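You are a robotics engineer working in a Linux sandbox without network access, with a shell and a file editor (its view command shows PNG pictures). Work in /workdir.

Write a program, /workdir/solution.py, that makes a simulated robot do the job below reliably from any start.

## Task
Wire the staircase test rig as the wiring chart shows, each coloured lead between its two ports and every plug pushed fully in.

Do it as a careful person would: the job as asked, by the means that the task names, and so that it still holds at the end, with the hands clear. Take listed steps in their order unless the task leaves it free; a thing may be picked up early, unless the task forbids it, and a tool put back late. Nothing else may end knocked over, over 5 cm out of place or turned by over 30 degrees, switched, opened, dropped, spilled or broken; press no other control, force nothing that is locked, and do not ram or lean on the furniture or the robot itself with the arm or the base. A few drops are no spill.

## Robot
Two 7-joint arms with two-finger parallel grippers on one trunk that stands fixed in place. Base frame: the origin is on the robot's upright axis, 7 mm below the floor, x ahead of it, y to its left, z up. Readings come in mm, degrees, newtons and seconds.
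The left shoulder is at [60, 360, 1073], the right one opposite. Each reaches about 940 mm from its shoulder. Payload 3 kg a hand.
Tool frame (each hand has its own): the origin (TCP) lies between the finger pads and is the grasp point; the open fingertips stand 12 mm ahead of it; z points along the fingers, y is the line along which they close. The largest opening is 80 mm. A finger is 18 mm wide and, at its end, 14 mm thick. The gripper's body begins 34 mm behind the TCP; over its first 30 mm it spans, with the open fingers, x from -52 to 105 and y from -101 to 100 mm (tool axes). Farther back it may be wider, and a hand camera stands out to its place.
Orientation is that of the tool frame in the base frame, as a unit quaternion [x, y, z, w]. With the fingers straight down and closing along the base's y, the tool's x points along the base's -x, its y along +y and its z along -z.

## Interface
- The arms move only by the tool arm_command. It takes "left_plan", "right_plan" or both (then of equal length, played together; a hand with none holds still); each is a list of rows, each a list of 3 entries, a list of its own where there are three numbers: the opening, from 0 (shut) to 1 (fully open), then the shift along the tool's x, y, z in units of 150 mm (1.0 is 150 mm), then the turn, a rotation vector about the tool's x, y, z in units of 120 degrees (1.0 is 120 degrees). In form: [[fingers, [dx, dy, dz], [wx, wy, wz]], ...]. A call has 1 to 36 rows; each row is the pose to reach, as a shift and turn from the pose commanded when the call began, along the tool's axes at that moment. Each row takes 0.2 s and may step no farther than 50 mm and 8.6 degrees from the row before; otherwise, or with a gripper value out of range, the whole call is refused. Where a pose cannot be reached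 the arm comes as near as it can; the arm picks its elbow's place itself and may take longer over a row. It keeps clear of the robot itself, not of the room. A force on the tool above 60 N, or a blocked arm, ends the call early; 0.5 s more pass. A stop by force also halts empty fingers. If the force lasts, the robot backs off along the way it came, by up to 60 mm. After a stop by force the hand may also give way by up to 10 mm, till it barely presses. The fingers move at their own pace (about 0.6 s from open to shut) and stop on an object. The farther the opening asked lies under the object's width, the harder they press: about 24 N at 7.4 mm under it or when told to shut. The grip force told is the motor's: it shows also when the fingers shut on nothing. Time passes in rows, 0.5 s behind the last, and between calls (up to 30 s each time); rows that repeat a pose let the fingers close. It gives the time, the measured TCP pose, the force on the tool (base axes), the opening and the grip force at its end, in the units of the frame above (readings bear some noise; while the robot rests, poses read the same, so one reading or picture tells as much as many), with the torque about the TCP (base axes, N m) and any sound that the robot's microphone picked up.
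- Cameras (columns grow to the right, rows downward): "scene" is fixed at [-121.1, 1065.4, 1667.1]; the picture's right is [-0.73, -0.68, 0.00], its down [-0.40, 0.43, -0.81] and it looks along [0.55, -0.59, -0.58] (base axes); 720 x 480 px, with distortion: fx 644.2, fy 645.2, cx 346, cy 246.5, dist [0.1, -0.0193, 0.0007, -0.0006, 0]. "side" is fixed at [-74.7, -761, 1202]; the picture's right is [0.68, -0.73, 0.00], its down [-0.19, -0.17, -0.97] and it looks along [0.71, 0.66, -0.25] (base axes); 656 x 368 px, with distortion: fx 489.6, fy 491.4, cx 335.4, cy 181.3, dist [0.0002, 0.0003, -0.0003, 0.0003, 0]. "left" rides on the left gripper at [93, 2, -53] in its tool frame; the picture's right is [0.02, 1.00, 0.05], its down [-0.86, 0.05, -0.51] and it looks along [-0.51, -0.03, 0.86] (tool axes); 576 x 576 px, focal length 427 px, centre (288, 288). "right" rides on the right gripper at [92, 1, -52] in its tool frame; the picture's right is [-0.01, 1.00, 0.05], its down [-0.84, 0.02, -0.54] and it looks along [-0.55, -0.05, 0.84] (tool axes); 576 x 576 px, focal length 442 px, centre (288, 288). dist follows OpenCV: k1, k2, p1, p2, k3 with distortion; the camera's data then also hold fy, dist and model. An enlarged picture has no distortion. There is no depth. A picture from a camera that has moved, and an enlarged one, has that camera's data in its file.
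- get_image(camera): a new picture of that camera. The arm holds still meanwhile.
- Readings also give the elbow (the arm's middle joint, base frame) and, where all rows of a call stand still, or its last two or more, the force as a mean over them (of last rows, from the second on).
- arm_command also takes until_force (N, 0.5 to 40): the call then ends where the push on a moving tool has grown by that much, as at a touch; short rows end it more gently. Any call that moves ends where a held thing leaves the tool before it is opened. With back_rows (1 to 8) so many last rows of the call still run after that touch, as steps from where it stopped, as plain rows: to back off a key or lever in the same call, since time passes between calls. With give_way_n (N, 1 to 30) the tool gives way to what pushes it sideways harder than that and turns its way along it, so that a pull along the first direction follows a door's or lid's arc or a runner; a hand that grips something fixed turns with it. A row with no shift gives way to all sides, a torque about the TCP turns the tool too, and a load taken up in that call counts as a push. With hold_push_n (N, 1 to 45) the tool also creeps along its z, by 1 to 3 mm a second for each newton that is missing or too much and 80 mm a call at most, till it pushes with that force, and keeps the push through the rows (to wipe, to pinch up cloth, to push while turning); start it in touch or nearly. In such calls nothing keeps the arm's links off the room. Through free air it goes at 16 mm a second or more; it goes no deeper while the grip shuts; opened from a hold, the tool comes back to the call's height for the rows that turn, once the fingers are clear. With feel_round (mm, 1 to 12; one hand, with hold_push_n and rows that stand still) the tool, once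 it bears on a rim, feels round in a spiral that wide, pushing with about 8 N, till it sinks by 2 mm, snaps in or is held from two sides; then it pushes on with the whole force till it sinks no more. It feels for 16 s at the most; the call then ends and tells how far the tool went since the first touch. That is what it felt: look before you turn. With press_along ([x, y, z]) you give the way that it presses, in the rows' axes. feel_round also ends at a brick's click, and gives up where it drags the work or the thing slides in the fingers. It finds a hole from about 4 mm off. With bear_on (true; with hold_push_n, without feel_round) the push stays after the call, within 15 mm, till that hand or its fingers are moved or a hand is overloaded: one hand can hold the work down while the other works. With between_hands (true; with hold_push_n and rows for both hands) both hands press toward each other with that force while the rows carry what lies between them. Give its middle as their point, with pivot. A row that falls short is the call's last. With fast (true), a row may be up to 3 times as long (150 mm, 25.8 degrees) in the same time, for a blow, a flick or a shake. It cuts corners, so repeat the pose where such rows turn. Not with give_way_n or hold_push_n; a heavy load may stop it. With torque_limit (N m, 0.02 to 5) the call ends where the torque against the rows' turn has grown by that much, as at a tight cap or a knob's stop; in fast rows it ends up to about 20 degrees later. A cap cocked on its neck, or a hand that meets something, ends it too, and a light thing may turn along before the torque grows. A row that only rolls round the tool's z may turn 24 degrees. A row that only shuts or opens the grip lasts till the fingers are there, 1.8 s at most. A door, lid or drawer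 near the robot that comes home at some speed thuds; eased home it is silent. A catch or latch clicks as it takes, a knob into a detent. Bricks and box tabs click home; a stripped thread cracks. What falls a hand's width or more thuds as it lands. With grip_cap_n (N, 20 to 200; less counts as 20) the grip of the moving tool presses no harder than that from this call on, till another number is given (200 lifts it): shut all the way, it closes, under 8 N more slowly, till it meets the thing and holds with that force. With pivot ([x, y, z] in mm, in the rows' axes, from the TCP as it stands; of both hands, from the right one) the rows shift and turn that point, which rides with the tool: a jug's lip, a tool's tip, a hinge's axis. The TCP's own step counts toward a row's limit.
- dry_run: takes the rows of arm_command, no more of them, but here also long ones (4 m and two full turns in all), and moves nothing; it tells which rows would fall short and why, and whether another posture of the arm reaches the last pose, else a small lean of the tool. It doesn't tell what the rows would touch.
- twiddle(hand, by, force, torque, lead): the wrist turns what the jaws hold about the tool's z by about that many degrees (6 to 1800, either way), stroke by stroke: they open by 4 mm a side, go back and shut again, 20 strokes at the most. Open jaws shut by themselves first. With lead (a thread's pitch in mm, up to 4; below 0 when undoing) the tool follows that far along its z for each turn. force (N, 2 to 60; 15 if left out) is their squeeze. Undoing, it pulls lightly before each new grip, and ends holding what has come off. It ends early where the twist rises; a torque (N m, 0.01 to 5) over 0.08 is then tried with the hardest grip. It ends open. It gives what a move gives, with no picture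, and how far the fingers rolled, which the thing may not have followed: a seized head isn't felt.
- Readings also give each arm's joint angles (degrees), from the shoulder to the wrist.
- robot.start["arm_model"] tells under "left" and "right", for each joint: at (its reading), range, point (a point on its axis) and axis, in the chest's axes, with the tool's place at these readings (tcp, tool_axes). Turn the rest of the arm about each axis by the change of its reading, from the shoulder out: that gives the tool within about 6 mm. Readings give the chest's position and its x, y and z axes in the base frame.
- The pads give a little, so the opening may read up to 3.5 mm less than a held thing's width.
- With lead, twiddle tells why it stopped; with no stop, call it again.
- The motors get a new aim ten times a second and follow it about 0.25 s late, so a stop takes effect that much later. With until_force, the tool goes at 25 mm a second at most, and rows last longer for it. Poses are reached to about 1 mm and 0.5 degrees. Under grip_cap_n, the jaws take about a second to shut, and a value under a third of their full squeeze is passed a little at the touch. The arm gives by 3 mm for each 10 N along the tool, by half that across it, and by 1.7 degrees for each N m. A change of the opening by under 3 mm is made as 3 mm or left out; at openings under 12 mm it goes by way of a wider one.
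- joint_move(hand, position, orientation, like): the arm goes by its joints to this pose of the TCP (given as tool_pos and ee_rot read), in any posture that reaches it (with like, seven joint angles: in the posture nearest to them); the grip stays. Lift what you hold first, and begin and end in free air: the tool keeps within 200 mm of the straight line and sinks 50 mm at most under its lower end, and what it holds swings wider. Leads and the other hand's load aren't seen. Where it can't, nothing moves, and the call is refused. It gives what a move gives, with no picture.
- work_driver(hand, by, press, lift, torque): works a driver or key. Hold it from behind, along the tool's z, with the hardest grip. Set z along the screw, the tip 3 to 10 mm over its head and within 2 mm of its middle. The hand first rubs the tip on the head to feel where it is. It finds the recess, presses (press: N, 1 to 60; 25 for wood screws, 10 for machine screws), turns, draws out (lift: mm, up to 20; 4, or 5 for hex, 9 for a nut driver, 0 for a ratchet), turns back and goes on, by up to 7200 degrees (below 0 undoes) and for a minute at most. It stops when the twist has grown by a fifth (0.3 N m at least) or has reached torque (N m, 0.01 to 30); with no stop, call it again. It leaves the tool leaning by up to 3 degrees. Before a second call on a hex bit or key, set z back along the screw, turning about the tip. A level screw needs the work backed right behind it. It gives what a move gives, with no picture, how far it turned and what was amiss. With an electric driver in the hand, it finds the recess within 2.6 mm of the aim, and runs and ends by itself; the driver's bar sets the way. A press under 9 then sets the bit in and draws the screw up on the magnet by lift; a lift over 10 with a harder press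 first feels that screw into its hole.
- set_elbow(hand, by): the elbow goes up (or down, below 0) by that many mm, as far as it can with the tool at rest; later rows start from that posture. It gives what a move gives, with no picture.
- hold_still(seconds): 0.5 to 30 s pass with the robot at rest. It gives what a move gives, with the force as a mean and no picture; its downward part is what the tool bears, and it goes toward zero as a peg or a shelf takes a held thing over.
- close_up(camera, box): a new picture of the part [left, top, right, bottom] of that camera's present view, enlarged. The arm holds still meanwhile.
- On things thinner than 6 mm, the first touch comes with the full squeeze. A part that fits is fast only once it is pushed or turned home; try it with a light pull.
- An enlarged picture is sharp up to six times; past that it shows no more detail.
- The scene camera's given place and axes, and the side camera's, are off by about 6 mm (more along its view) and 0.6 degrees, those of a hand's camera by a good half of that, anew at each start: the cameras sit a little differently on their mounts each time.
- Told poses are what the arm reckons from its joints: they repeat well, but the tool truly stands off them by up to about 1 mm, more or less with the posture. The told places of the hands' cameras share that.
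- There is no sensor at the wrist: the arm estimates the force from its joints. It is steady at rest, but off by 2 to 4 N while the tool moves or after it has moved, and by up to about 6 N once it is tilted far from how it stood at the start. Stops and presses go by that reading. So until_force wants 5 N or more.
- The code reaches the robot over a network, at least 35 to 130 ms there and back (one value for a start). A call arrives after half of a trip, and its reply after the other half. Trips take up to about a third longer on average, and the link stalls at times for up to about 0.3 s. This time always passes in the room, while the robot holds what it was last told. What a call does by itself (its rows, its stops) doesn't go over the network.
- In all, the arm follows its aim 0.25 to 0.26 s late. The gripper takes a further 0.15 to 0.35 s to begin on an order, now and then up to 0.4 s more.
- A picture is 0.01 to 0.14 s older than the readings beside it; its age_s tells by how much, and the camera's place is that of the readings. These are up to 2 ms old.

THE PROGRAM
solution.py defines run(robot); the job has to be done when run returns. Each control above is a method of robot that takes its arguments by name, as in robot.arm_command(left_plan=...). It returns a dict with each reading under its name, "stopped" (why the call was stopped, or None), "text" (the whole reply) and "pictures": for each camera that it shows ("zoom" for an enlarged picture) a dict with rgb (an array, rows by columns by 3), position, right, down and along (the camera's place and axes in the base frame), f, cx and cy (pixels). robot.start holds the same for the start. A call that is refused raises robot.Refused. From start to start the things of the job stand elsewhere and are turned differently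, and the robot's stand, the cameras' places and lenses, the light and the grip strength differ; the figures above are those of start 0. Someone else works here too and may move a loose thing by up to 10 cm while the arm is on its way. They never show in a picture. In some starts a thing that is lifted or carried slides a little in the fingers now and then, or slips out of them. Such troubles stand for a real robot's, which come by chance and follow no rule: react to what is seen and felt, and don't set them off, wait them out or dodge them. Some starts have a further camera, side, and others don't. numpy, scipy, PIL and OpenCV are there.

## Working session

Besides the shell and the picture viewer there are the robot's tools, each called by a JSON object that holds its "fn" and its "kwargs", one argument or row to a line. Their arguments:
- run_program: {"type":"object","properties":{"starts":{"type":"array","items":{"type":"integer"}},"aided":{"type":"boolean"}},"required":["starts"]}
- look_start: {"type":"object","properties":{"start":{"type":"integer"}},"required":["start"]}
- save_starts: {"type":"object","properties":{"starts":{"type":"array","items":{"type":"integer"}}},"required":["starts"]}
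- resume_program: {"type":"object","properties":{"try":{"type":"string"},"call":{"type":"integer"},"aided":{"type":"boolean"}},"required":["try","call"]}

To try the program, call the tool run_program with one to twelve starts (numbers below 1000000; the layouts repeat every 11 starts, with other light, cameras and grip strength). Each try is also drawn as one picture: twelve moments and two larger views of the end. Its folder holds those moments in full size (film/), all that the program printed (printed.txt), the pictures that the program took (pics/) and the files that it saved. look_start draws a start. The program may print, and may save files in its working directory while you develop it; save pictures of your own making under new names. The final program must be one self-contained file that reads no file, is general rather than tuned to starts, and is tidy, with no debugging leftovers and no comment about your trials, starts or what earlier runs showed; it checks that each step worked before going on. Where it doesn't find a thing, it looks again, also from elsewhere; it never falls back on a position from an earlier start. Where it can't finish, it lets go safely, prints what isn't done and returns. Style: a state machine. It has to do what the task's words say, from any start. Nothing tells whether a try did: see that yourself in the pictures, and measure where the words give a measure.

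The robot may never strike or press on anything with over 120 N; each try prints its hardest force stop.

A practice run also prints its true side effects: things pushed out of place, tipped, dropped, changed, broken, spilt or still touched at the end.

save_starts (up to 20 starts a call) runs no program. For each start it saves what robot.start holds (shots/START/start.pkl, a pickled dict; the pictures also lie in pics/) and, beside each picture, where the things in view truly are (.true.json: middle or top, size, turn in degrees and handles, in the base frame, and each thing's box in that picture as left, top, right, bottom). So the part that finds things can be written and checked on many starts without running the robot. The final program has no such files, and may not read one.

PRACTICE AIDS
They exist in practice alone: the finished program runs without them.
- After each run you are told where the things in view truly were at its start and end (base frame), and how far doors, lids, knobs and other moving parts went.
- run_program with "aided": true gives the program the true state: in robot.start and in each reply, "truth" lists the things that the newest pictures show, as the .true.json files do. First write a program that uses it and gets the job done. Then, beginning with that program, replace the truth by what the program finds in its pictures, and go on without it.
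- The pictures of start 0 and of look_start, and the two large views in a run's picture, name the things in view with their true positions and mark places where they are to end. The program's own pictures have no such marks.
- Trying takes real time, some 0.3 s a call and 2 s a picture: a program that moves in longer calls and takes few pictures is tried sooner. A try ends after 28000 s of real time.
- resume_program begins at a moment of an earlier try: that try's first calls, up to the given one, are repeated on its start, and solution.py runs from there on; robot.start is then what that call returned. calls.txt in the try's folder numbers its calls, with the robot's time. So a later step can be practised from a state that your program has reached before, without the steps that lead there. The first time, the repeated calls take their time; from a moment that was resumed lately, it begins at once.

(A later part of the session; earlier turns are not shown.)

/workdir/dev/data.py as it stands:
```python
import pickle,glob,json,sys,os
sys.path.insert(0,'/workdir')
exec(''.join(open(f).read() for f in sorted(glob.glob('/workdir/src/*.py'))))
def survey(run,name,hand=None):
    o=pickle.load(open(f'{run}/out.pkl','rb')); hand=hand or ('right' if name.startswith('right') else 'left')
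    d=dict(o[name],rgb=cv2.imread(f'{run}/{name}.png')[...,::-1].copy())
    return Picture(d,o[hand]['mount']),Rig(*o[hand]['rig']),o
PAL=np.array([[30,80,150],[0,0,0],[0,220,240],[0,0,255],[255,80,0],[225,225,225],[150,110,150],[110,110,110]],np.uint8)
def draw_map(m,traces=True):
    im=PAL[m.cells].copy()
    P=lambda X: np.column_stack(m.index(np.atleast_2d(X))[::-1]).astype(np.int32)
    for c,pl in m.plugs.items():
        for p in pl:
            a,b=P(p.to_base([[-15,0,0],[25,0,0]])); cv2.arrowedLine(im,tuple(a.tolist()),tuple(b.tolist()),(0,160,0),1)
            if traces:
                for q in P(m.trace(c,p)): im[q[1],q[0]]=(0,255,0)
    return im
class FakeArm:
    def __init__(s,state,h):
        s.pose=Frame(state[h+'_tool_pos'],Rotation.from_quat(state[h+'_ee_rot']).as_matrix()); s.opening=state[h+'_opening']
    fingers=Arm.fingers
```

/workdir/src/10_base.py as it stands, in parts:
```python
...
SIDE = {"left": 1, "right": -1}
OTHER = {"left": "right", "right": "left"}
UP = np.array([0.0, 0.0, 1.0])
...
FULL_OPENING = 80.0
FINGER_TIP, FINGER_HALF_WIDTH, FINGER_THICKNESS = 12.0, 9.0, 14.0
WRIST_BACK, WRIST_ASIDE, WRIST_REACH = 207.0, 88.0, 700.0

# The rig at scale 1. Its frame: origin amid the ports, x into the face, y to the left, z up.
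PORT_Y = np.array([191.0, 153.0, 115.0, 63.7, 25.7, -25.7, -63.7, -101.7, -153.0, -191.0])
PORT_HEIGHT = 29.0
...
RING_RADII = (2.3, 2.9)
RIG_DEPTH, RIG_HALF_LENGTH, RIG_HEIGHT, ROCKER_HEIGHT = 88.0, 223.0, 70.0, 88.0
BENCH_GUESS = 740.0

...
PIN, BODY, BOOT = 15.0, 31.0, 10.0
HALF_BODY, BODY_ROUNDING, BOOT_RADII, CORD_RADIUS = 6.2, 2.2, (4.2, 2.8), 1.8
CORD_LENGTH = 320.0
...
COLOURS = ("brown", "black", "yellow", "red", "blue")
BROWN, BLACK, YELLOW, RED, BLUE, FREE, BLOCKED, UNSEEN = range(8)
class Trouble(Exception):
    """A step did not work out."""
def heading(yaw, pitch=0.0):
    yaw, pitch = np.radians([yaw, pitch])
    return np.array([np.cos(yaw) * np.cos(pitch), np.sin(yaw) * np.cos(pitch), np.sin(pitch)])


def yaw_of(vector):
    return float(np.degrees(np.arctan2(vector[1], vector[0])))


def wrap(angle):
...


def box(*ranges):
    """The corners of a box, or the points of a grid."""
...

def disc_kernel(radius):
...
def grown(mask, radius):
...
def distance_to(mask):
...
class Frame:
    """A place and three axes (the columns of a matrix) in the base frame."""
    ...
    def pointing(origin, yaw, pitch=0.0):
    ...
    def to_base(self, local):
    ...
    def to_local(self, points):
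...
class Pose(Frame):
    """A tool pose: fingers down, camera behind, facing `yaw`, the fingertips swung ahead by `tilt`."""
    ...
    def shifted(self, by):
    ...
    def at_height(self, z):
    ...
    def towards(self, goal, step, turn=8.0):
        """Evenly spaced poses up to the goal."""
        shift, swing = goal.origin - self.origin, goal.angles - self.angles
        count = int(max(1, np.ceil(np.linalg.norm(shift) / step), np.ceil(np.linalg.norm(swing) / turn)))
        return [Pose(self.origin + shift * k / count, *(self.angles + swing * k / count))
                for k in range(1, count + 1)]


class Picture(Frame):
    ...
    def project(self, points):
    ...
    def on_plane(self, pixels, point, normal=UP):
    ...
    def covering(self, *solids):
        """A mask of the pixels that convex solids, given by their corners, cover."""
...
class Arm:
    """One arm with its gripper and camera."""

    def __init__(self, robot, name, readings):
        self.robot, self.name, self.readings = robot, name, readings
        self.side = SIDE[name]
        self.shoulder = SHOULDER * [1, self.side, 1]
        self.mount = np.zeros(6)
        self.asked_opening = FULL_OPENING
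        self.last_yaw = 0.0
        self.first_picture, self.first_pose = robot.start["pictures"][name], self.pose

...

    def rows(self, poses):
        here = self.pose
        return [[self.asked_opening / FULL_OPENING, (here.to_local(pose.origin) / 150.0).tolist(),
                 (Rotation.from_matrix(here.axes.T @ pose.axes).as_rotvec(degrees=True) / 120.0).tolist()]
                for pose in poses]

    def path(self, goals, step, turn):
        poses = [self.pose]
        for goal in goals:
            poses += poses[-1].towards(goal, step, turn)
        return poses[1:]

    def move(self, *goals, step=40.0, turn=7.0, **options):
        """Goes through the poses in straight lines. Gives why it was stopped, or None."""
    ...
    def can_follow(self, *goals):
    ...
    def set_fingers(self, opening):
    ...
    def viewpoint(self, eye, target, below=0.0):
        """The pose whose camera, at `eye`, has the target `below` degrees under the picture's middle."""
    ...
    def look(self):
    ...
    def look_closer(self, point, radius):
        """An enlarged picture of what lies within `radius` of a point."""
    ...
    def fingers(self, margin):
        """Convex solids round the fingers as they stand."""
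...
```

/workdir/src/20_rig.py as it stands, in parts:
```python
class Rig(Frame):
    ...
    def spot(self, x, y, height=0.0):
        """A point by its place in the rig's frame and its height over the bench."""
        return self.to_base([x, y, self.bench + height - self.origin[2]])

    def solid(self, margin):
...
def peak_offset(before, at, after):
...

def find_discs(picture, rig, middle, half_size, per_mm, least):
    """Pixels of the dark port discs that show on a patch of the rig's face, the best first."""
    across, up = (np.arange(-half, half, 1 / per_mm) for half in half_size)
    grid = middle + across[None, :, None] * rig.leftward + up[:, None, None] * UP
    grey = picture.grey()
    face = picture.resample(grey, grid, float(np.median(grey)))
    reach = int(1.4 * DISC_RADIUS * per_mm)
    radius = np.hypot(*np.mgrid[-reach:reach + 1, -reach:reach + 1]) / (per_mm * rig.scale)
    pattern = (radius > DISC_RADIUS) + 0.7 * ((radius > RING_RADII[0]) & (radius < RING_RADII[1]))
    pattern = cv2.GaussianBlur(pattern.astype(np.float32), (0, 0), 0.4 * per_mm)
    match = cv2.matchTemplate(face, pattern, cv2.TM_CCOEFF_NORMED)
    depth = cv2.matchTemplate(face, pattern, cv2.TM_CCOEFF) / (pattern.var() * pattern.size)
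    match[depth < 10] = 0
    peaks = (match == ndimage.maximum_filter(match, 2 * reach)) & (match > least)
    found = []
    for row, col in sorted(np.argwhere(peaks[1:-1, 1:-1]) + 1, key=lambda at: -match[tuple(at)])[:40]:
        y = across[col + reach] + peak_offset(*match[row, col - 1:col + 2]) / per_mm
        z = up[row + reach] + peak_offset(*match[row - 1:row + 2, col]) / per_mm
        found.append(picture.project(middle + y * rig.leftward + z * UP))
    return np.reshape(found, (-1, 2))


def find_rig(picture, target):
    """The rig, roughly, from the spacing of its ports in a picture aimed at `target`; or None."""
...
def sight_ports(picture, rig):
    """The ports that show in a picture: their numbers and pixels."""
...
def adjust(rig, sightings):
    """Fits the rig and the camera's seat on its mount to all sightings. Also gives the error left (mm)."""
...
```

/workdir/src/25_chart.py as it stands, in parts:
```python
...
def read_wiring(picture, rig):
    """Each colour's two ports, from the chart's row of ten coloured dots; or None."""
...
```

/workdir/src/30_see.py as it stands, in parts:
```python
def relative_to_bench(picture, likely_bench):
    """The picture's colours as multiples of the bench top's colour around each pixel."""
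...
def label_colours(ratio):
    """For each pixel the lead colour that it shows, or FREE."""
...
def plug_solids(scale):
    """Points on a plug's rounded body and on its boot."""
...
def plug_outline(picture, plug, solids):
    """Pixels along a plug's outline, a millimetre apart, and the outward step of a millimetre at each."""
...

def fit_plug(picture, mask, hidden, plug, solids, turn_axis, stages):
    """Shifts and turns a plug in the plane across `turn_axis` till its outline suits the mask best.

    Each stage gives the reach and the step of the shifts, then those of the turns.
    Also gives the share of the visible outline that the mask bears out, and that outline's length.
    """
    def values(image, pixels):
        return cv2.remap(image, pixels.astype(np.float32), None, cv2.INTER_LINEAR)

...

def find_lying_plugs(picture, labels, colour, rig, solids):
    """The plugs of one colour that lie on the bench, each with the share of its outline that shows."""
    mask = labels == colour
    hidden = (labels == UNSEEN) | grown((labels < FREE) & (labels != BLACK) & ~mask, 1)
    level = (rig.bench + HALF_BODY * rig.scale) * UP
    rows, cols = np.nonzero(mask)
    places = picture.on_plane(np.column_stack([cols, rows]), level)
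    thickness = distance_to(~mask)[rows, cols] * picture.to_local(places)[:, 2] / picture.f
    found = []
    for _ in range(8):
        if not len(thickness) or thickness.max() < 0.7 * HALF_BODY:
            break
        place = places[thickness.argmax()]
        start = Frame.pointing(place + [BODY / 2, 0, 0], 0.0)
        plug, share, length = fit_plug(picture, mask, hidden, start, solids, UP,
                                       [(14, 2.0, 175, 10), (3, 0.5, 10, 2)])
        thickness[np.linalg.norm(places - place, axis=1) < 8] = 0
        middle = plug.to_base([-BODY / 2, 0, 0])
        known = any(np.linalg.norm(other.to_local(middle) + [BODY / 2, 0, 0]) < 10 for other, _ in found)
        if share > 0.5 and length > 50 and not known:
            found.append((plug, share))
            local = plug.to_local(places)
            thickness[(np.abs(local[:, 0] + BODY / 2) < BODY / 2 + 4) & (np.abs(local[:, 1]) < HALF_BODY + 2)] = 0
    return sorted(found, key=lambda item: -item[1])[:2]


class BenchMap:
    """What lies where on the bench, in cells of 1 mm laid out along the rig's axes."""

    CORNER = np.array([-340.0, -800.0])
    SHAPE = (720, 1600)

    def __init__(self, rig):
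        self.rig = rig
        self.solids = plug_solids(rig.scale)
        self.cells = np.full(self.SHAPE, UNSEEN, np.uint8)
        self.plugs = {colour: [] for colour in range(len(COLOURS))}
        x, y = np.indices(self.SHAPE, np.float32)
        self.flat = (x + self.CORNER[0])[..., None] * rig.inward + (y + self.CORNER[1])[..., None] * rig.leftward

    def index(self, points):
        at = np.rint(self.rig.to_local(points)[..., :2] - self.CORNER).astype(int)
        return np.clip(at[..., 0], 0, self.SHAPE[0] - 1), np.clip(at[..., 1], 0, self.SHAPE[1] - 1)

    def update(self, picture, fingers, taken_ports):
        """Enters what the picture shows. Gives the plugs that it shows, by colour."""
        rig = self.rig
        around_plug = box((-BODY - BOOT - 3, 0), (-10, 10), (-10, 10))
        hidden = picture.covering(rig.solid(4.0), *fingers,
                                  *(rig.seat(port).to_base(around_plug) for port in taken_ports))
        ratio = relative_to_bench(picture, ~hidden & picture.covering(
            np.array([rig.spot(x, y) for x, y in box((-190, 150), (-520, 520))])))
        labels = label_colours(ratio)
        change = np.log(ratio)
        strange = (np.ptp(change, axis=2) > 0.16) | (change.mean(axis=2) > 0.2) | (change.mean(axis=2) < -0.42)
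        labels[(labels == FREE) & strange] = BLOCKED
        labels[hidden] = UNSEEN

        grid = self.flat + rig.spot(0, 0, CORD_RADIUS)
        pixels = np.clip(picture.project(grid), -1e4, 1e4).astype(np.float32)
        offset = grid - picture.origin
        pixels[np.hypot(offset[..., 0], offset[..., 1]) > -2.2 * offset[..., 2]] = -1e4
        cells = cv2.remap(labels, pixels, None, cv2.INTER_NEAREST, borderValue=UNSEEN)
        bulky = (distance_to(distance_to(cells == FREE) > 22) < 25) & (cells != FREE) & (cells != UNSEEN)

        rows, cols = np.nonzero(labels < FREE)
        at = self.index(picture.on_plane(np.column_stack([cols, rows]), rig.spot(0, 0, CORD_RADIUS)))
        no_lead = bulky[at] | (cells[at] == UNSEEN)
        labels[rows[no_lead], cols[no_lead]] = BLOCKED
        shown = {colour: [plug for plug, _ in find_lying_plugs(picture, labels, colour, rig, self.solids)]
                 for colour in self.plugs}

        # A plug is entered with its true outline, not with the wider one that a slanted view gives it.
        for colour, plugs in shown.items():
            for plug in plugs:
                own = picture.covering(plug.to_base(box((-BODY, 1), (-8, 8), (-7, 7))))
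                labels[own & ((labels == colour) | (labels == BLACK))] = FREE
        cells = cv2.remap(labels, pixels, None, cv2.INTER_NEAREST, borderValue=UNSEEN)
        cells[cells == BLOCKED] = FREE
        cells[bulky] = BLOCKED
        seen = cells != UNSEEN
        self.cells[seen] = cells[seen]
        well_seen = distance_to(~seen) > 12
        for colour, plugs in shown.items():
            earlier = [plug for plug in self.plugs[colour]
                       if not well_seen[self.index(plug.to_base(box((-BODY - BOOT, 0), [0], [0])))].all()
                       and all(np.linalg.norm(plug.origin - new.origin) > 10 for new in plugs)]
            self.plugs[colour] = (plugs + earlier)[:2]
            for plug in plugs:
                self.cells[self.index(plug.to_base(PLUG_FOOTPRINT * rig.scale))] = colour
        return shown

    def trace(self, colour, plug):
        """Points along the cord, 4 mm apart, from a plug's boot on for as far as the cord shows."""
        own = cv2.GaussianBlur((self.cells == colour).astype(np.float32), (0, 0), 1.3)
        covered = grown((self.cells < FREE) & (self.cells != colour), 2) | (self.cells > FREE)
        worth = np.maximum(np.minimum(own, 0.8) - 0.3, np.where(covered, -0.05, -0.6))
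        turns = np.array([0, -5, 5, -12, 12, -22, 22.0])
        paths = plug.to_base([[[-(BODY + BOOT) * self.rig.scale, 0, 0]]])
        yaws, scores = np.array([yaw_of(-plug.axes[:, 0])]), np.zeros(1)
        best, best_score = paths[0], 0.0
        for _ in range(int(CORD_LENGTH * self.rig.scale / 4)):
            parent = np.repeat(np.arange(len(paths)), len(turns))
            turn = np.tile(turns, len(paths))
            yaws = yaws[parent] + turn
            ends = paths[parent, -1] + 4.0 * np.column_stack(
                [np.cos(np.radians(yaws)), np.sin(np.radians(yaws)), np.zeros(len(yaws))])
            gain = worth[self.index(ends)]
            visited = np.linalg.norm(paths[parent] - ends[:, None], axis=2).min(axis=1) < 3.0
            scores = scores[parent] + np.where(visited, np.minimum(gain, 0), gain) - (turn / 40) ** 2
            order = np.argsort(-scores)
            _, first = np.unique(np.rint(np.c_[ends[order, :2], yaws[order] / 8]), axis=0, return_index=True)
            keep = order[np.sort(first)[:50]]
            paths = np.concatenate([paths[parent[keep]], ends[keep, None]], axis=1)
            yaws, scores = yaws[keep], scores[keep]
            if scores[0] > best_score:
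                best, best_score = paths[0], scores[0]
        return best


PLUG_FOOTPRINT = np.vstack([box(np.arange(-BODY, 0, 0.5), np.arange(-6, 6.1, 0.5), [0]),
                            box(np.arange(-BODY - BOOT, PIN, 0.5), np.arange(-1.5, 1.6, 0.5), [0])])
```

View /workdir/tmp/m.png

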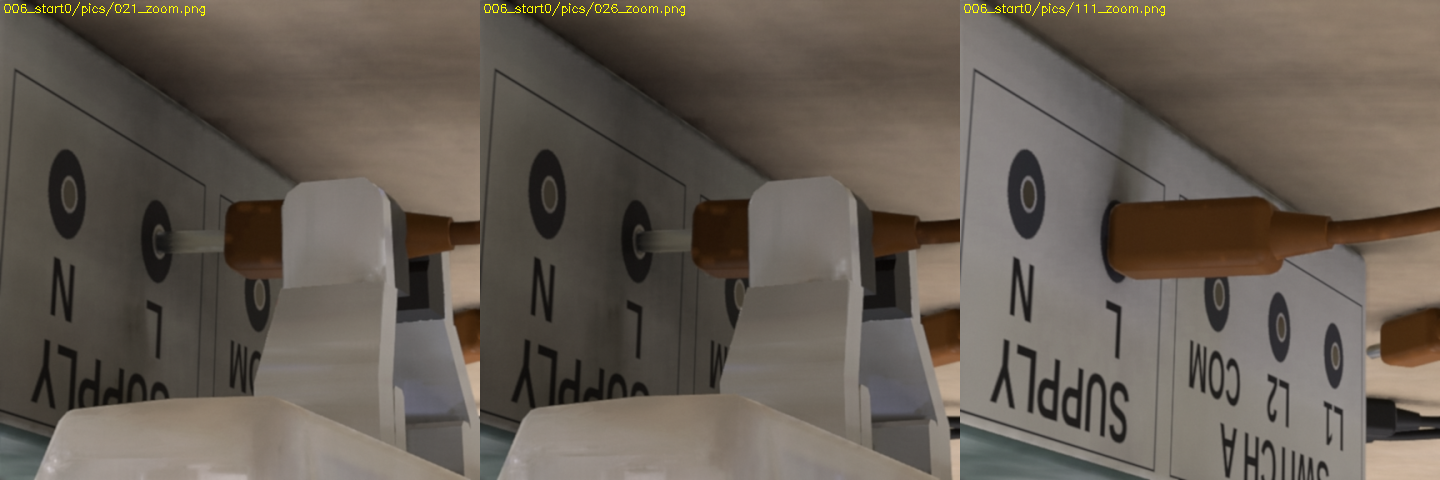

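```bash
cd /workdir && python3 - <<'E'
s=open('src/10_base.py').read()
s=s.replace('''WRIST_BACK, WRIST_ASIDE, WRIST_REACH = 207.0, 88.0, 700.0
''','''WRIST_BACK, WRIST_ASIDE, WRIST_REACH = 207.0, 88.0, 695.0
TWIST_MIDDLE, TWIST_REACH = -45.0, 150.0
''')
s=s.replace('''        count = int(max(1, np.ceil(np.linalg.norm(shift) / step), np.ceil(np.linalg.norm(swing) / turn)))
''','''        count = int(np.ceil(max(np.linalg.norm(shift) / step, np.linalg.norm(swing) / turn)))
''')
s=s.replace('''        return poses[1:]
''','''        return poses[1:] or poses
''')
s=s.replace('''    def rows(self, poses):
''','''    def unwound(self, origin, yaw):
        """The same yaw, counted from the middle of the last joint's range."""
        middle = yaw_of(origin - self.shoulder) + self.side * TWIST_MIDDLE
        return middle + wrap(yaw - middle)

    def reaches(self, pose):
        x, y, z = pose.to_local(self.shoulder)
        twist = self.side * (pose.yaw - yaw_of(pose.origin - self.shoulder))
        return (np.hypot(np.hypot(x, y) - WRIST_ASIDE, z + WRIST_BACK) < WRIST_REACH
                and abs(twist - TWIST_MIDDLE) < TWIST_REACH)

    def is_at(self, pose):
        turn = Rotation.from_matrix(self.pose.axes.T @ pose.axes).magnitude()
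        return np.linalg.norm(self.pose.origin - pose.origin) < 5 and np.degrees(turn) < 3

    def rows(self, poses):
''')
s=s.replace('''        self.mount = np.zeros(6)
''','''        self.rig, self.mount = None, np.zeros(6)
''')
s=s.replace('''    """One arm with its gripper and camera."""''','''    """One arm with its gripper and camera, and the rig's place as this arm finds it."""''')
open('src/10_base.py','w').write(s)

s=open('src/20_rig.py').read()
s=s.replace('''def find_discs(picture, rig, middle, half_size, per_mm, least):
    """Pixels of the dark port discs that show on a patch of the rig's face, the best first."""
    across, up = (np.arange(-half, half, 1 / per_mm) for half in half_size)
    grid = middle + across[None, :, None] * rig.leftward + up[:, None, None] * UP
''','''def find_discs(picture, rig, middle, half_size, per_mm, least, upper_part=False):
    """Pixels of the dark port discs that show on a patch of the rig's face, the best first."""
    across, down = (np.arange(-half, half, 1 / per_mm) for half in half_size)
    grid = middle + across[None, :, None] * rig.leftward - down[:, None, None] * UP
''')
s=s.replace('''    match = cv2.matchTemplate(face, pattern, cv2.TM_CCOEFF_NORMED)
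''','''    if upper_part:
        pattern = pattern[:reach + int(1.5 * per_mm)]
    match = cv2.matchTemplate(face, pattern, cv2.TM_CCOEFF_NORMED)
''')
s=s.replace('''        z = up[row + reach] + peak_offset(*match[row - 1:row + 2, col]) / per_mm
        found.append(picture.project(middle + y * rig.leftward + z * UP))''','''        z = down[row + reach] + peak_offset(*match[row - 1:row + 2, col]) / per_mm
        found.append(picture.project(middle + y * rig.leftward - z * UP))''')
open('src/20_rig.py','w').write(s)

s=open('src/30_see.py').read()
a=s.index('def fit_plug'); b=s.index('def find_lying_plugs')
s=s[:a]+'''def fit_plug(picture, likeness, hidden, plug, solids, turn_axis, stages):
    """Shifts and turns a plug in the plane across `turn_axis` till `likeness` falls most across its outline.

    Each stage gives the reach of the shifts along and across the plug and their step, then the reach
    and the step of the turns. Also gives the share of the visible outline that is borne out, and its length.
    """
    def values(image, pixels):
        return cv2.remap(image, pixels.astype(np.float32), None, cv2.INTER_LINEAR)

    def span(reach, step):
        return np.arange(-reach, reach + step / 2, step)

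    visible = (~hidden).astype(np.float32)
    share = length = 0.0
    for along, across, step, turn_reach, turn_step in stages:
        middle = plug.to_base([-BODY / 2, 0, 0])
        per_mm = picture.f / picture.to_local(middle)[2]
        band = max(0.6, 1.0 / per_mm, step)
        soft = cv2.GaussianBlur(likeness.astype(np.float32), (0, 0), 0.6 * band * per_mm)
        directions = [plug.axes[:, 0], np.cross(turn_axis, plug.axes[:, 0])]
        shifts = box(span(along, step), span(across, step)) @ directions
        moves = (picture.project(middle + shifts) - picture.project(middle))[:, None]
        options = []
        for angle in span(turn_reach, turn_step):
            axes = Rotation.from_rotvec(angle * turn_axis, degrees=True).as_matrix() @ plug.axes
            turned = Frame(middle + axes[:, 0] * BODY / 2, axes)
            pixels, normals = plug_outline(picture, turned, solids)
            seen = values(visible, pixels + moves)
            fall = values(soft, pixels + moves - band * normals) - values(soft, pixels + moves + band * normals)
            support = (seen * np.tanh(1.4 * fall)).sum(axis=1)
            score = support / (seen.sum(axis=1) + 10.0)
            k = score.argmax()
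            options.append((score[k], support[k], seen[k].sum(), Frame(turned.origin + shifts[k], axes)))
        _, support, length, plug = max(options, key=lambda option: option[0])
        share = support / max(length, 1.0)
    return plug, share, length


def colour_strength(picture, colour):
    """A measure that is higher on a lead of that colour than beside it, in any light."""
    r, g, b = np.moveaxis(np.log(picture.rgb.astype(np.float32) + 6.0), -1, 0)
    return {BROWN: r - b, BLACK: -np.max([r, g, b], axis=0), YELLOW: g - b, RED: r - g, BLUE: b - r}[colour]


'''+s[b:]
s=s.replace("[(14, 2.0, 175, 10), (3, 0.5, 10, 2)]","[(14, 14, 2.0, 175, 10), (3, 3, 0.5, 10, 2)]")
s=s.replace('''    """The plugs of one colour that lie on the bench, each with the share of its outline that shows."""''','''    """What looks like plugs of one colour lying on the bench, the clearest first."""''')
s=s.replace("    return sorted(found, key=lambda item: -item[1])[:2]","    return [plug for plug, _ in sorted(found, key=lambda item: -item[1])]")
a=s.index('class BenchMap'); b=s.index('    def trace(')
s=s[:a]+'''class BenchMap:
    """What lies where on the bench, and how high it stands, in cells of 1 mm along the rig's axes."""

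    CORNER = np.array([-260.0, -820.0])
    SHAPE = (600, 1640)
    FOOTPRINT = np.vstack([box(np.arange(-BODY, 0, 0.5), np.arange(-6, 6.1, 0.5), [0]),
                           box(np.arange(-BODY - BOOT, PIN, 0.5), np.arange(-1.5, 1.6, 0.5), [0])])

    def __init__(self, rig):
        self.rig = rig
        self.solids = plug_solids(rig.scale)
        self.cells = np.full(self.SHAPE, UNSEEN, np.uint8)
        self.plugs = {colour: [] for colour in range(len(COLOURS))}
        self.x, self.y = np.indices(self.SHAPE) + self.CORNER[:, None, None]
        self.grid = self.x[..., None] * rig.inward + self.y[..., None] * rig.leftward + rig.spot(0, 0, CORD_RADIUS)
        self.tops = self.heights([])

    def index(self, points):
        at = np.rint(self.rig.to_local(points)[..., :2] - self.CORNER).astype(int)
        at = np.minimum(np.maximum(at, 0), np.array(self.SHAPE) - 1)
        return at[..., 0], at[..., 1]

    def heights(self, taken_ports):
        """The height of what stands on each cell or within 6 mm of it; leads don't count."""
        rig, x, y = self.rig, np.abs(self.x - self.rig.depth / 2), np.abs(self.y)
        tops = np.full(self.SHAPE, -100.0, np.float32)
        tops[(self.cells == BLOCKED) & (self.x > -100) & (rig.distance(self.grid) > 30)] = 400.0
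        tops[(self.x > rig.depth + 50) & (y < rig.half_length)] = 400.0
        tops[(x < 14) & (y < rig.half_length + 24)] = BRACKET_HEIGHT
        tops[(x < rig.depth / 2) & (y < rig.half_length)] = RIG_HEIGHT * rig.scale
        tops[(x < rig.depth / 2 - 8) & (y < rig.half_length - 18)] = ROCKER_HEIGHT * rig.scale
        for port in taken_ports:
            beside = np.abs(self.y - PORT_Y[port] * rig.scale)
            tops[(beside < HALF_BODY) & (self.x <= 0) & (self.x > -BODY - BOOT)] = PORT_HEIGHT + HALF_BODY
        return cv2.dilate(tops, disc_kernel(6))

    def clears(self, points):
        return bool(np.all(points[..., 2] - self.rig.bench > self.tops[self.index(points)] + 4.0))

    def update(self, picture, fingers, taken_ports):
        """Enters what the picture shows."""
        rig = self.rig
        around_plug = box((-BODY - BOOT - 3, 0), (-10, 10), (-10, 10))
        hidden = picture.covering(rig.solid(4.0), *fingers,
                                  *(rig.seat(port).to_base(around_plug) for port in taken_ports))
        ratio = relative_to_bench(picture, ~hidden & picture.covering(
            np.array([rig.spot(x, y) for x, y in box((-180, 200), (-560, 560))])))
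        labels = label_colours(ratio)
        change = np.log(ratio)
        strange = (np.ptp(change, axis=2) > 0.16) | (change.mean(axis=2) > 0.2) | (change.mean(axis=2) < -0.42)
        labels[(labels == FREE) & strange] = BLOCKED
        labels[hidden] = UNSEEN

        pixels = np.clip(picture.project(self.grid), -1e4, 1e4).astype(np.float32)
        offset = self.grid - picture.origin
        pixels[np.hypot(offset[..., 0], offset[..., 1]) > -2.2 * offset[..., 2]] = -1e4
        pixels[[0, -1]] = pixels[:, [0, -1]] = -1e4
        cells = cv2.remap(labels, pixels, None, cv2.INTER_NEAREST, borderValue=UNSEEN)
        seen = cells != UNSEEN
        bulky = (distance_to(distance_to(cells == FREE) > 22) < 25) & (cells != FREE) & seen
        _, patches, sizes, _ = cv2.connectedComponentsWithStats(bulky.astype(np.uint8))
        bulky &= sizes[patches, cv2.CC_STAT_AREA] > 900

        rows, cols = np.nonzero(labels < FREE)
        at = self.index(picture.on_plane(np.column_stack([cols, rows]), rig.spot(0, 0, CORD_RADIUS)))
        no_lead = bulky[at] | ~seen[at]
        labels[rows[no_lead], cols[no_lead]] = BLOCKED
        shown = {colour: find_lying_plugs(picture, labels, colour, rig, self.solids) for colour in self.plugs}

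        # A plug is entered with its true outline, not with the wider one that a slanted view gives it.
        for colour, plugs in shown.items():
            for plug in plugs:
                own = picture.covering(plug.to_base(box((-BODY, 1), (-8, 8), (-7, 7))))
                labels[own & ((labels == colour) | (labels == BLACK))] = FREE
        cells = cv2.remap(labels, pixels, None, cv2.INTER_NEAREST, borderValue=UNSEEN)
        cells[cells == BLOCKED] = FREE
        cells[bulky] = BLOCKED
        self.cells[seen] = cells[seen]
        well_seen = distance_to(~seen) > 12
        for colour, plugs in shown.items():
            plugs = [plug for plug in plugs if len(self.trace(colour, plug, 60.0)) > 3]
            earlier = [plug for plug in self.plugs[colour]
                       if not well_seen[self.index(plug.to_base(box((-BODY - BOOT, 0), [0], [0])))].all()
                       and all(np.linalg.norm(plug.origin - new.origin) > 10 for new in plugs)]
            self.plugs[colour] = (plugs + earlier)[:2]
            for plug in plugs:
                self.cells[self.index(plug.to_base(self.FOOTPRINT * rig.scale))] = colour
        self.tops = self.heights(taken_ports)

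'''+s[b:]
s=s.replace('def trace(self, colour, plug):','def trace(self, colour, plug, longest):').replace('range(int(CORD_LENGTH * self.rig.scale / 4))','range(int(longest / 4))')
a=s.index('\n\nPLUG_FOOTPRINT =')
s=s[:a]+'''
    def lies_under(self, colour):
        """Over how many millimetres other leads cross above this one."""
        gap = ~grown(self.cells == colour, 1) & grown((self.cells < FREE) & (self.cells != colour), 2)
        length = 0
        for plug in self.plugs[colour]:
            cord = self.trace(colour, plug, CORD_LENGTH / 2)
            length += gap[self.index(np.linspace(cord[:-1], cord[1:], 4, endpoint=False))].sum()
            flanks = self.cells[self.index(plug.to_base(box(np.arange(-BODY, PIN), (-7.5, 7.5), [0])))].reshape(-1, 2)
            length += ((flanks < FREE) & (flanks != colour)).sum(axis=0).min()
        return length


'''
open('src/30_see.py','w').write(s)
s=open('src/10_base.py').read()
s=s.replace("RIG_DEPTH, RIG_HALF_LENGTH, RIG_HEIGHT, ROCKER_HEIGHT = 88.0, 223.0, 70.0, 88.0\n","RIG_DEPTH, RIG_HALF_LENGTH = 88.0, 223.0\nRIG_HEIGHT, ROCKER_HEIGHT, BRACKET_HEIGHT = 70.0, 88.0, 8.0\n")
open('src/10_base.py','w').write(s)
E
cat > src/40_plan.py <<'E'
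# Points on the hand's underside, front and back, on its camera and on its fingers (tool frame).
HAND = np.vstack([
    box(np.linspace(-22, 22, 6), np.linspace(-102, 102, 26), [-34]),
    box((-42, -32, 32, 42), np.linspace(-102, 102, 26), [-37]),
    box((-52, 52), np.linspace(-102, 102, 26), (-42, -60, -80, -110)),
    box((65, 80, 100), (-22, 0, 22), [-42]),
    box([118], (-22, 0, 22), (-66, -100)),
    box((-11, 11), (-39, 39), [-20]),
    box((-9, 9), (-26, -12, 12, 26), [FINGER_TIP])])

GRIP_TILT, GRIP_BACK = 18.0, 20.5
WORK_FRONT, WORK_SIDE = -165.0, 560.0


def touch_height(tilt):
    """The TCP's height when the fingertips touch the bench."""
    return FINGER_TIP * np.cos(np.radians(tilt)) + FINGER_HALF_WIDTH * abs(np.sin(np.radians(tilt))) + 0.5


def middle_of(plug):
    return plug.to_base([-BODY / 2, 0, 0])


class Hold:
    """How a plug sits in the fingers: its place in the tool frame, and the tilt that makes it level."""

    def __init__(self, pose, plug):
        self.place = pose.to_local(plug.origin) * [1, 0, 1]
        x, _, z = plug.axes[:, 0] @ pose.axes
        self.tilt = float(np.degrees(np.arctan2(z, -x)))

    def pose_for(self, origin, yaw):
        """The tool pose that has the plug level at that place."""
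        pose = Pose(origin, yaw, self.tilt)
        return pose.shifted(-pose.axes @ self.place)

    def plug_at(self, pose):
        return Frame.pointing(pose.to_base(self.place), pose.yaw, pose.tilt - self.tilt)


class Job:
    """A grip on the bench: on a plug, to carry it off, or on a cord, to drag it along `route`."""

    def __init__(self, colour, arm, pose, opening, plug=None):
        self.colour, self.arm, self.pose, self.opening, self.plug = colour, arm, pose, opening, plug
        self.route = None


class Planner:
    """Finds grips and ways that are clear on the bench map."""

    def __init__(self, bench_map, arms):
        self.map, self.rig, self.arms = bench_map, bench_map.rig, arms
        self.failed_grips = []

    def nearest_first(self, point):
        return sorted(self.arms, key=lambda arm: np.linalg.norm(arm.shoulder - point))

    def failures_at(self, pose):
        return sum(np.linalg.norm(failed.origin - pose.origin) < 8 for failed in self.failed_grips)

    def fits(self, arm, pose):
        return arm.reaches(pose) and self.map.clears(pose.to_base(HAND))

    def on_bench(self, arm, place, yaw, tilt):
        return Pose(place, arm.unwound(place, yaw), tilt).at_height(arm.rig.bench + touch_height(tilt))

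    def grip_pose(self, arm, plug):
        return self.on_bench(arm, plug.to_base([-GRIP_BACK, 0, 0]), yaw_of(plug.axes[:, 0]), GRIP_TILT)

    def takeable(self, plug):
        """Whether a hand has room at the plug, whatever lies beside it on the bench."""
        return any(self.fits(arm, self.grip_pose(arm, plug)) for arm in self.nearest_first(plug.origin))

    def under_fingers(self, pose, inner, outer):
        """The cells on both sides of the fingertips' middle, between two distances from it."""
        tips = Frame.pointing(pose.to_base([0, 0, FINGER_TIP - 3]), pose.yaw)
        across = np.arange(inner, outer)
        return self.map.cells[self.map.index(tips.to_base(box(range(-11, 12), np.r_[across, -across], [0])))]

    def free_opening(self, pose, openings, inner):
        """The first opening at which the fingers come down on bare bench, or None."""
        for opening in openings:
            cells = self.under_fingers(pose, inner or opening / 2 - 1, opening / 2 + FINGER_THICKNESS + 1.5)
            if np.count_nonzero(cells != FREE) <= 8:
                return opening
        return None

    def plug_grip(self, colour, plug, port):
        """A grip on a plug, by an arm that also reaches the port if there is one; or None."""
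        jobs = []
        for arm in self.nearest_first(self.rig.ports[port]):
            pose = self.grip_pose(arm, plug)
            opening = self.fits(arm, pose) and self.free_opening(pose, (26.0, 22.0, 19.0), HALF_BODY + 3)
            if opening and self.failures_at(pose) < 2:
                jobs.append(Job(colour, arm, pose, opening, plug))
        return max(jobs, default=None, key=lambda job: job.arm.reaches(
            Hold(job.pose, plug).pose_for(self.rig.ports[port], self.rig.yaw)))

    def holds_only(self, colour, pose, opening):
        cells = self.under_fingers(pose, 0.5, opening / 2)
        own = np.count_nonzero(cells == colour)
        return own > 25 and np.count_nonzero(cells < FREE) - own < 0.5 * own

    def cord_grip(self, colour, point, along):
        """A grip on the cord at a point where it runs along that yaw, or None."""
        for skew, tilt, arm in itertools.product((0, 30, -30, 55, -55), (10, -10, 25), self.nearest_first(point)):
            span = 2 * FINGER_HALF_WIDTH * np.tan(np.radians(abs(skew)))
            for yaw in sorted((along + skew, along + skew + 180), key=lambda yaw: abs(wrap(yaw + 20 * arm.side))):
                place = point - heading(yaw) * FINGER_TIP * np.sin(np.radians(tilt))
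                pose = self.on_bench(arm, place, yaw, tilt)
                opening = self.fits(arm, pose) and self.free_opening(pose, (span + 20, span + 12), None)
                if opening and self.holds_only(colour, pose, opening) and not self.failures_at(pose):
                    return Job(colour, arm, pose, opening)
        return None

    def route(self, arm, poses, heights, load=np.zeros((0, 3))):
        """The poses at the first of the heights at which the way through them is clear, or None."""
        points = np.vstack([HAND, load])
        for height in heights:
            lifted = [pose.at_height(arm.rig.bench + height) for pose in poses]
            way = [pose for here, there in zip(lifted, lifted[1:]) for pose in here.towards(there, 8.0, 5.0)]
            if all(arm.reaches(pose) and self.map.clears(pose.to_base(points)) for pose in way):
                return lifted
        return None

    def carry_route(self, arm, hold, goal):
        """The way of a held plug round the rig's front corner to above the goal, or None."""
        start = arm.pose
        _, y, _ = self.rig.to_local(start.origin)
        end = self.rig.half_length + 45
        corner = [Pose(self.rig.spot(-85, np.sign(y) * end), *goal.angles)] if abs(y) > end else []
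        plug = hold.plug_at(start).to_base(box(np.linspace(-BODY, PIN, 7), (-7, 7), [-HALF_BODY]))
        return self.route(arm, [start, *corner, goal], (60, 75, 95, 130), start.to_local(plug))

    def towed(self, plug, length, target):
        """Where a plug comes to lie when its cord, held `length` from the boot, is drawn to the target."""
        boot = plug.to_base([-BODY - BOOT, 0, 0])
        away = (boot - target) * [1, 1, 0]
        pull = np.linalg.norm(away) - length
        if pull <= 0:
            return plug
        yaw = yaw_of(away) + wrap(yaw_of(plug.axes[:, 0]) - yaw_of(away)) * np.exp(-pull / 25)
        return Frame.pointing(boot - pull * heading(yaw_of(away)) + (BODY + BOOT) * heading(yaw), yaw)

    def ease(self, plug, room):
        """From 0 to 1: how surely a plug that came to lie about there could be taken."""
        yaw = yaw_of(plug.axes[:, 0])
        variants = [Frame.pointing(plug.to_base([ahead, aside, 0]), yaw + turn)
                    for ahead, aside, turn in ((25, 0, 0), (10, 25, 25), (10, -25, -25))]
        if not self.takeable(plug):
            return 0.0
        return (1 + sum(map(self.takeable, variants))) / 4 * elbow_room(room[self.map.index(middle_of(plug))])

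    def drag(self, colour, anchor):
        """A drag by the cord that leaves the lead's loose plugs easy to take, or None."""
        plugs, rig = self.map.plugs[colour], self.rig
        others = (self.map.cells != FREE) & (self.map.cells != colour) & ~grown(self.map.cells == colour, 3)
        room = distance_to(ndimage.binary_opening(others, np.ones((2, 2))))
        length = CORD_LENGTH * rig.scale
        targets = np.array([rig.spot(x, y, CORD_RADIUS) for x, y in box(
            np.arange(WORK_FRONT, 60 if anchor is None else -40, 30), np.arange(-WORK_SIDE, WORK_SIDE + 1, 35))])
        eases, options = {}, []
        for plug in plugs:
            cord = self.map.trace(colour, plug, length / 2 + 12 if anchor is None else length - 80)
            for k in range(4, len(cord) - 2, 4):
                job = self.cord_grip(colour, cord[k], yaw_of(cord[k - 2] - cord[k + 2]))
                for target in targets if job else []:
                    distance = np.linalg.norm(target - cord[k])
                    if distance > 280 or anchor is not None and np.linalg.norm(target - anchor) > length - 4 * k - 20:
                        continue
                    moved = [self.towed(each, 4 * k if each is plug else length - 4 * k, target) for each in plugs]
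                    if moved[plugs.index(plug)] is plug or any(
                            new is not old and rig.distance(np.linspace(old.origin, target, 20)).min() < 5
                            for old, new in zip(plugs, moved)):
                        continue
                    worth = self.worth_of(moved, target, room, eases) - 0.002 * distance
                    options.append((worth, job, cord[k - 2] - cord[k + 2], moved[plugs.index(plug)], target))
        for worth, job, to_plug, plug, target in sorted(options, key=lambda option: -option[0])[:150]:
            backwards = 180.0 * (to_plug @ heading(job.pose.yaw) < 0)
            turn = wrap(yaw_of(plug.origin - target) + backwards - job.pose.yaw)
            for part in (1.0, 0.5) if worth > 0 else ():
                goal = Pose(target, job.pose.yaw + part * turn, 0.0)
                job.route = self.fits(job.arm, goal.at_height(rig.bench + touch_height(0))) and self.route(
                    job.arm, [job.pose, goal], (32, 55))
                if job.route:
                    return job
        return None

    def worth_of(self, plugs, target, room, known):
        """How good it is to have a lead's plugs lie so, with their cords running to the target."""
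        eases = []
        for plug in plugs:
            key = tuple(np.rint(np.r_[plug.origin[:2] / 10, yaw_of(plug.axes[:, 0]) / 12]))
            if key not in known:
                known[key] = self.ease(plug, room)
            eases.append(known[key])
        if len(plugs) == 1:
            return 3 * eases[0]
        apart = [np.linalg.norm(np.linspace(target, other.to_base([PIN, 0, 0]), 30) - middle_of(plug), axis=1).min()
                 for plug, other in zip(plugs, plugs[::-1])]
        return sum(eases) + max(ease * elbow_room(gap - HALF_BODY) for ease, gap in zip(eases, apart))

    def resting_place(self, colour, arm, hold, taker, port, anchor):
        """The pose that lays a held plug in front of the rig where the taker can grip it, or None."""
        room = distance_to(self.map.cells != FREE)
        options = []
        for x, y, turn in box(range(-120, -49, 14), range(-240, 241, 15), (-20, 0, 20)):
            plug = Frame.pointing(arm.rig.spot(x, y, HALF_BODY), self.rig.yaw + turn)
            pose = hold.pose_for(plug.origin, self.rig.yaw + turn)
            pose = Pose(pose.origin, pose.yaw, np.clip(pose.tilt, -10, 25))
            if anchor is not None and np.linalg.norm(plug.origin - anchor) > 0.65 * CORD_LENGTH:
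                continue
            variants = [Frame.pointing(plug.origin, self.rig.yaw + turn + more) for more in (0, -15, 15)]
            takeable = [self.fits(taker, self.grip_pose(taker, variant)) for variant in variants]
            if takeable[0] and self.fits(arm, pose):
                around = plug.to_base(np.vstack([box((-28, -17, -6), range(-24, 25, 6), [0]), [[8, 0, 0], [-38, 0, 0]]]))
                free = np.minimum(room[self.map.index(around)], 16.0)
                worth = free.min() + free.mean() + 4 * sum(takeable) - 0.05 * abs(turn) - 0.03 * abs(y - PORT_Y[port])
                options.append((worth, pose))
        return max(options, key=lambda option: option[0])[1] if options else None


def elbow_room(distance):
    """From 0 to 1: whether a finger fits between a plug and what lies that far from its middle."""
    return float(np.clip((distance - 15) / 30, 0.1, 1))


E
cat > src/50_machine.py <<'E'
SAFE_HEIGHT = 130.0
HOVER_DEPTH, HOVER_RISE = -45.0, 10.0
ARM_STIFFNESS = 6.7
SEATED_GAP = 1.0
MOST_TROUBLES, MOST_GRIPS = 25, 70

# Views for the left arm, mirrored for the right: the camera's place in the rig's frame, and what it aims at.
CALIBRATION_VIEWS = (((-300, 60, 200), 20, 0), ((-170, 280, 130), 110, 0), ((-100, 110, 170), 110, 5),
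                     ((-170, -70, 130), 70, 0), ((-185, 10, 55), 10, 22), ((-185, 130, 55), 130, 22))
BENCH_VIEWS = {"front": ((-170, 60, 380), (-70, 60)), "side": ((-170, 400, 420), (20, 400)),
               "back": ((-100, 380, 400), (210, 380)), "end": ((-170, 620, 420), (40, 620))}


class WiringMachine:
    """The job as a state machine: each state is a method that returns the next one."""

    def __init__(self, robot):
        self.robot = robot
        readings = dict(robot.start)
        self.arms = {name: Arm(robot, name, readings) for name in SIDE}
        self.arm = self.arms["left"]
        self.rig = self.wiring = self.map = self.planner = None
        self.seated = set()
        self.due_views, self.spare_views = [], []
        self.job = self.hold = self.port = self.sight_offset = None
        self.troubles = self.grips = self.attempts = 0

    def run(self):
        state = self.locate_rig
        while state:
            try:
                state = state()
            except (Trouble, self.robot.Refused) as trouble:
                print(f"{state.__name__}: {trouble}")
                state = self.after_trouble(state)

    def after_trouble(self, state):
        self.troubles += 1
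        if state == self.finish:
            return self.report
        if self.troubles > (MOST_TROUBLES if self.wiring else 2):
            return self.finish
        return self.recover if self.wiring else self.locate_rig

    # What the states share.

    @property
    def other_arm(self):
        return self.arms[OTHER[self.arm.name]]

    def colour_of(self, port):
        return next(colour for colour, ports in self.wiring.items() if port in ports)

    def open_ports(self, colour):
        return [port for port in self.wiring[colour] if port not in self.seated]

    def anchor(self, colour):
        """Where the cord leaves this lead's seated plug, if it has one."""
        for port in self.seated.intersection(self.wiring[colour]):
            return self.rig.seat(port).to_base([-BODY - BOOT, 0, 0])
        return None

    def port_for(self, colour, plug):
        return min(self.open_ports(colour), key=lambda port: np.linalg.norm(self.rig.ports[port] - plug.origin))

    def travel(self, arm, goal):
        """Moves an empty hand above the work, and keeps it in front of the chart."""
        ends, between = [arm.pose, goal], []
        if self.rig:
            ends = [pose.at_height(max(pose.origin[2], self.rig.bench + SAFE_HEIGHT)) for pose in ends]
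            if np.linalg.norm(goal.origin - arm.pose.origin) > 60:
                between = [pose.shifted(-max(self.rig.to_local(pose.origin)[0], 0) * self.rig.inward) for pose in ends]
        arm.move(ends[0], *between, ends[1], goal)
        if not arm.is_at(goal):
            raise Trouble(f"the {arm.name} hand did not get where it was sent")

    def park(self, arm):
        place = Pose([450, arm.side * 470, 1050], 0.0)
        if not arm.is_at(place):
            self.travel(arm, place)

    def work_with(self, arm):
        self.arm = arm
        self.park(self.other_arm)

    def look_from(self, arm, eye, target):
        self.work_with(arm)
        arm.asked_opening = FULL_OPENING
        self.travel(arm, arm.viewpoint(eye, target))
        return arm.look()

    def creep(self, *goals, force=8.0):
        """Moves slowly where nothing should be in the way."""
        if self.arm.move(*goals, step=10.0, until_force=force):
            raise Trouble("the hand met something, or lost what it held")

    def rise(self):
        pose = self.arm.pose
        if self.rig and pose.origin[2] < self.rig.bench + SAFE_HEIGHT - 5:
            self.arm.move(pose.at_height(self.rig.bench + SAFE_HEIGHT), step=15.0)

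    def let_go(self):
        """Lowers what the hand holds till it rests, opens the fingers and lifts the hand clear."""
        arm = self.arm
        if arm.asked_opening == 0:
            if arm.opening > CORD_RADIUS:
                lowest = arm.rig.bench + touch_height(arm.pose.tilt)
                arm.move(arm.pose.at_height(lowest), step=4.0, until_force=6.0)
            arm.set_fingers(arm.opening + 9.0)
        self.rise()

    def at_port(self, depth, aside=0.0, above=0.0):
        """The tool pose that has the held plug's pin that deep in its port."""
        rig = self.arm.rig
        return self.hold.pose_for(rig.seat(self.port).to_base([depth - PIN * rig.scale, aside, above]), rig.yaw)

    def depth(self):
        return (self.arm.pose.origin - self.at_port(0.0).origin) @ self.rig.inward

    def watch_port(self):
        """An enlarged picture of the port, from the side, by the other hand."""
        watcher = self.other_arm
        seat = watcher.rig.seat(self.port)
        target = seat.to_base([-50, 0, 5])
        place = watcher.viewpoint(seat.to_base([-120, watcher.side * 350, 90]), target, 15)
        if not watcher.is_at(place):
            watcher.asked_opening = FULL_OPENING
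            self.travel(watcher, place)
        return watcher.look_closer(target, 75.0)

    def gap_at(self, picture, port, turn_axis):
        """How far the plug in a port stands off the rig's face; None if no plug shows there."""
        seat = self.arm.rig.seat(port)
        likeness = colour_strength(picture, self.colour_of(port))
        plug, share, _ = fit_plug(picture, likeness, np.zeros(likeness.shape, bool),
                                  Frame(seat.to_base([-5, 0, 0]), seat.axes), self.map.solids, turn_axis,
                                  [(9, 2, 1.0, 0, 1), (1.2, 1.0, 0.2, 0, 1)])
        return -seat.to_local(plug.origin)[0] if share > 0.3 else None

    def survey_anew(self):
        names = [(arm, name) for arm in (self.arm, self.other_arm) for name in BENCH_VIEWS]
        self.due_views, self.spare_views = names[:2], names[2:]
        return self.survey

    # Getting to know the place.

    def locate_rig(self):
        for x, (name, y) in itertools.product((740, 640), (("left", -20), ("right", -200), ("left", 200))):
            arm, target = self.arms[name], np.array([x, y, BENCH_GUESS + PORT_HEIGHT])
            self.rig = find_rig(self.look_from(arm, target + [-340, arm.side * 40, 230], target), target)
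            if self.rig:
                return self.calibrate
        raise Trouble("the rig is not to be seen")

    def calibrate(self):
        """Each arm views the ports from several sides, which gives their places and its camera's true seat."""
        for arm in (self.arm, self.other_arm):
            self.work_with(arm)
            rig, mirror, sightings = self.rig, np.array([1, arm.side, 1]), []
            for eye, aim, below in CALIBRATION_VIEWS:
                arm.move(arm.viewpoint(rig.to_base(eye * mirror), rig.to_base([0, aim, 0] * mirror), below))
                picture = arm.look()
                sightings.append((picture.data, *sight_ports(picture, rig)))
                if len(sightings[0][1]) < 5:
                    raise Trouble("too few ports show")
                rig, arm.mount, error = adjust(rig, sightings)
                if error > 1.0:
                    raise Trouble("the views of the ports don't agree")
            self.rig = arm.rig = rig
        return self.read_chart

    def read_chart(self):
        for back, y in itertools.product((-240, -340), (0, 120, -120)):
            picture = self.look_from(self.arm, self.rig.spot(back, y / 2, 340), self.rig.spot(300, y, 200))
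            self.wiring = read_wiring(picture, self.rig)
            if self.wiring:
                self.map = BenchMap(self.rig)
                self.planner = Planner(self.map, list(self.arms.values()))
                self.survey_anew()
                self.due_views = [(arm, name) for arm in (self.arm, self.other_arm) for name in ("back", "side")]
                return self.survey
        raise Trouble("the chart can't be read")

    # Finding the next thing to do.

    def survey(self):
        if len(self.seated) == len(PORT_Y):
            return self.inspect
        while self.due_views:
            arm, name = self.due_views.pop(0)
            (x, y, height), (aim_x, aim_y) = BENCH_VIEWS[name]
            picture = self.look_from(arm, self.rig.spot(x, arm.side * y, height), self.rig.spot(aim_x, arm.side * aim_y))
            self.enter(picture)
        return self.choose

    def enter(self, picture):
        self.map.update(picture, self.arm.fingers(3.0), self.seated)
        for colour, plugs in self.map.plugs.items():
            del plugs[len(self.open_ports(colour)):]

    def plug_jobs(self, colour):
        """Grips on this lead's plugs, the one nearest to its port first."""
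        plugs = sorted(self.map.plugs[colour], key=lambda plug: self.rig.distance(plug.origin))
        jobs = (self.planner.plug_grip(colour, plug, self.port_for(colour, plug)) for plug in plugs)
        return [job for job in jobs if job]

    def lies_well(self, colour):
        return bool(self.plug_jobs(colour)) and all(map(self.planner.takeable, self.map.plugs[colour]))

    def turn_of(self, colour):
        """Begun leads come first, then those on top, side by side, the handy and near ones first."""
        y = self.rig.to_local(self.map.plugs[colour][0].origin)[1]
        return self.anchor(colour) is None, y < 0, self.map.lies_under(colour) > 3, not self.lies_well(colour), abs(y)

    def choose(self):
        lost = any(len(self.open_ports(colour)) == 1 and not plugs for colour, plugs in self.map.plugs.items())
        found = [colour for colour, plugs in self.map.plugs.items() if plugs]
        for colour in [] if lost and self.spare_views else sorted(found, key=self.turn_of):
            drag = None if self.lies_well(colour) else self.planner.drag(colour, self.anchor(colour))
            self.job = drag or next(iter(self.plug_jobs(colour)), None)
            if self.job:
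                return self.approach
        if not self.spare_views:
            raise Trouble("no loose plug is in view and within reach")
        self.due_views.append(self.spare_views.pop(0))
        return self.survey

    # Taking hold.

    def approach(self):
        """Goes above the grip and looks whether all still lies as it did."""
        job = self.job
        self.grips += 1
        if self.grips > MOST_GRIPS:
            return self.finish
        self.work_with(job.arm)
        job.arm.asked_opening = FULL_OPENING
        self.travel(job.arm, job.pose.at_height(self.rig.bench + SAFE_HEIGHT))
        self.enter(job.arm.look())
        if job.plug:
            near = [plug for plug in self.map.plugs[job.colour] if np.linalg.norm(plug.origin - job.plug.origin) < 10]
            if not near:
                return self.survey_anew()
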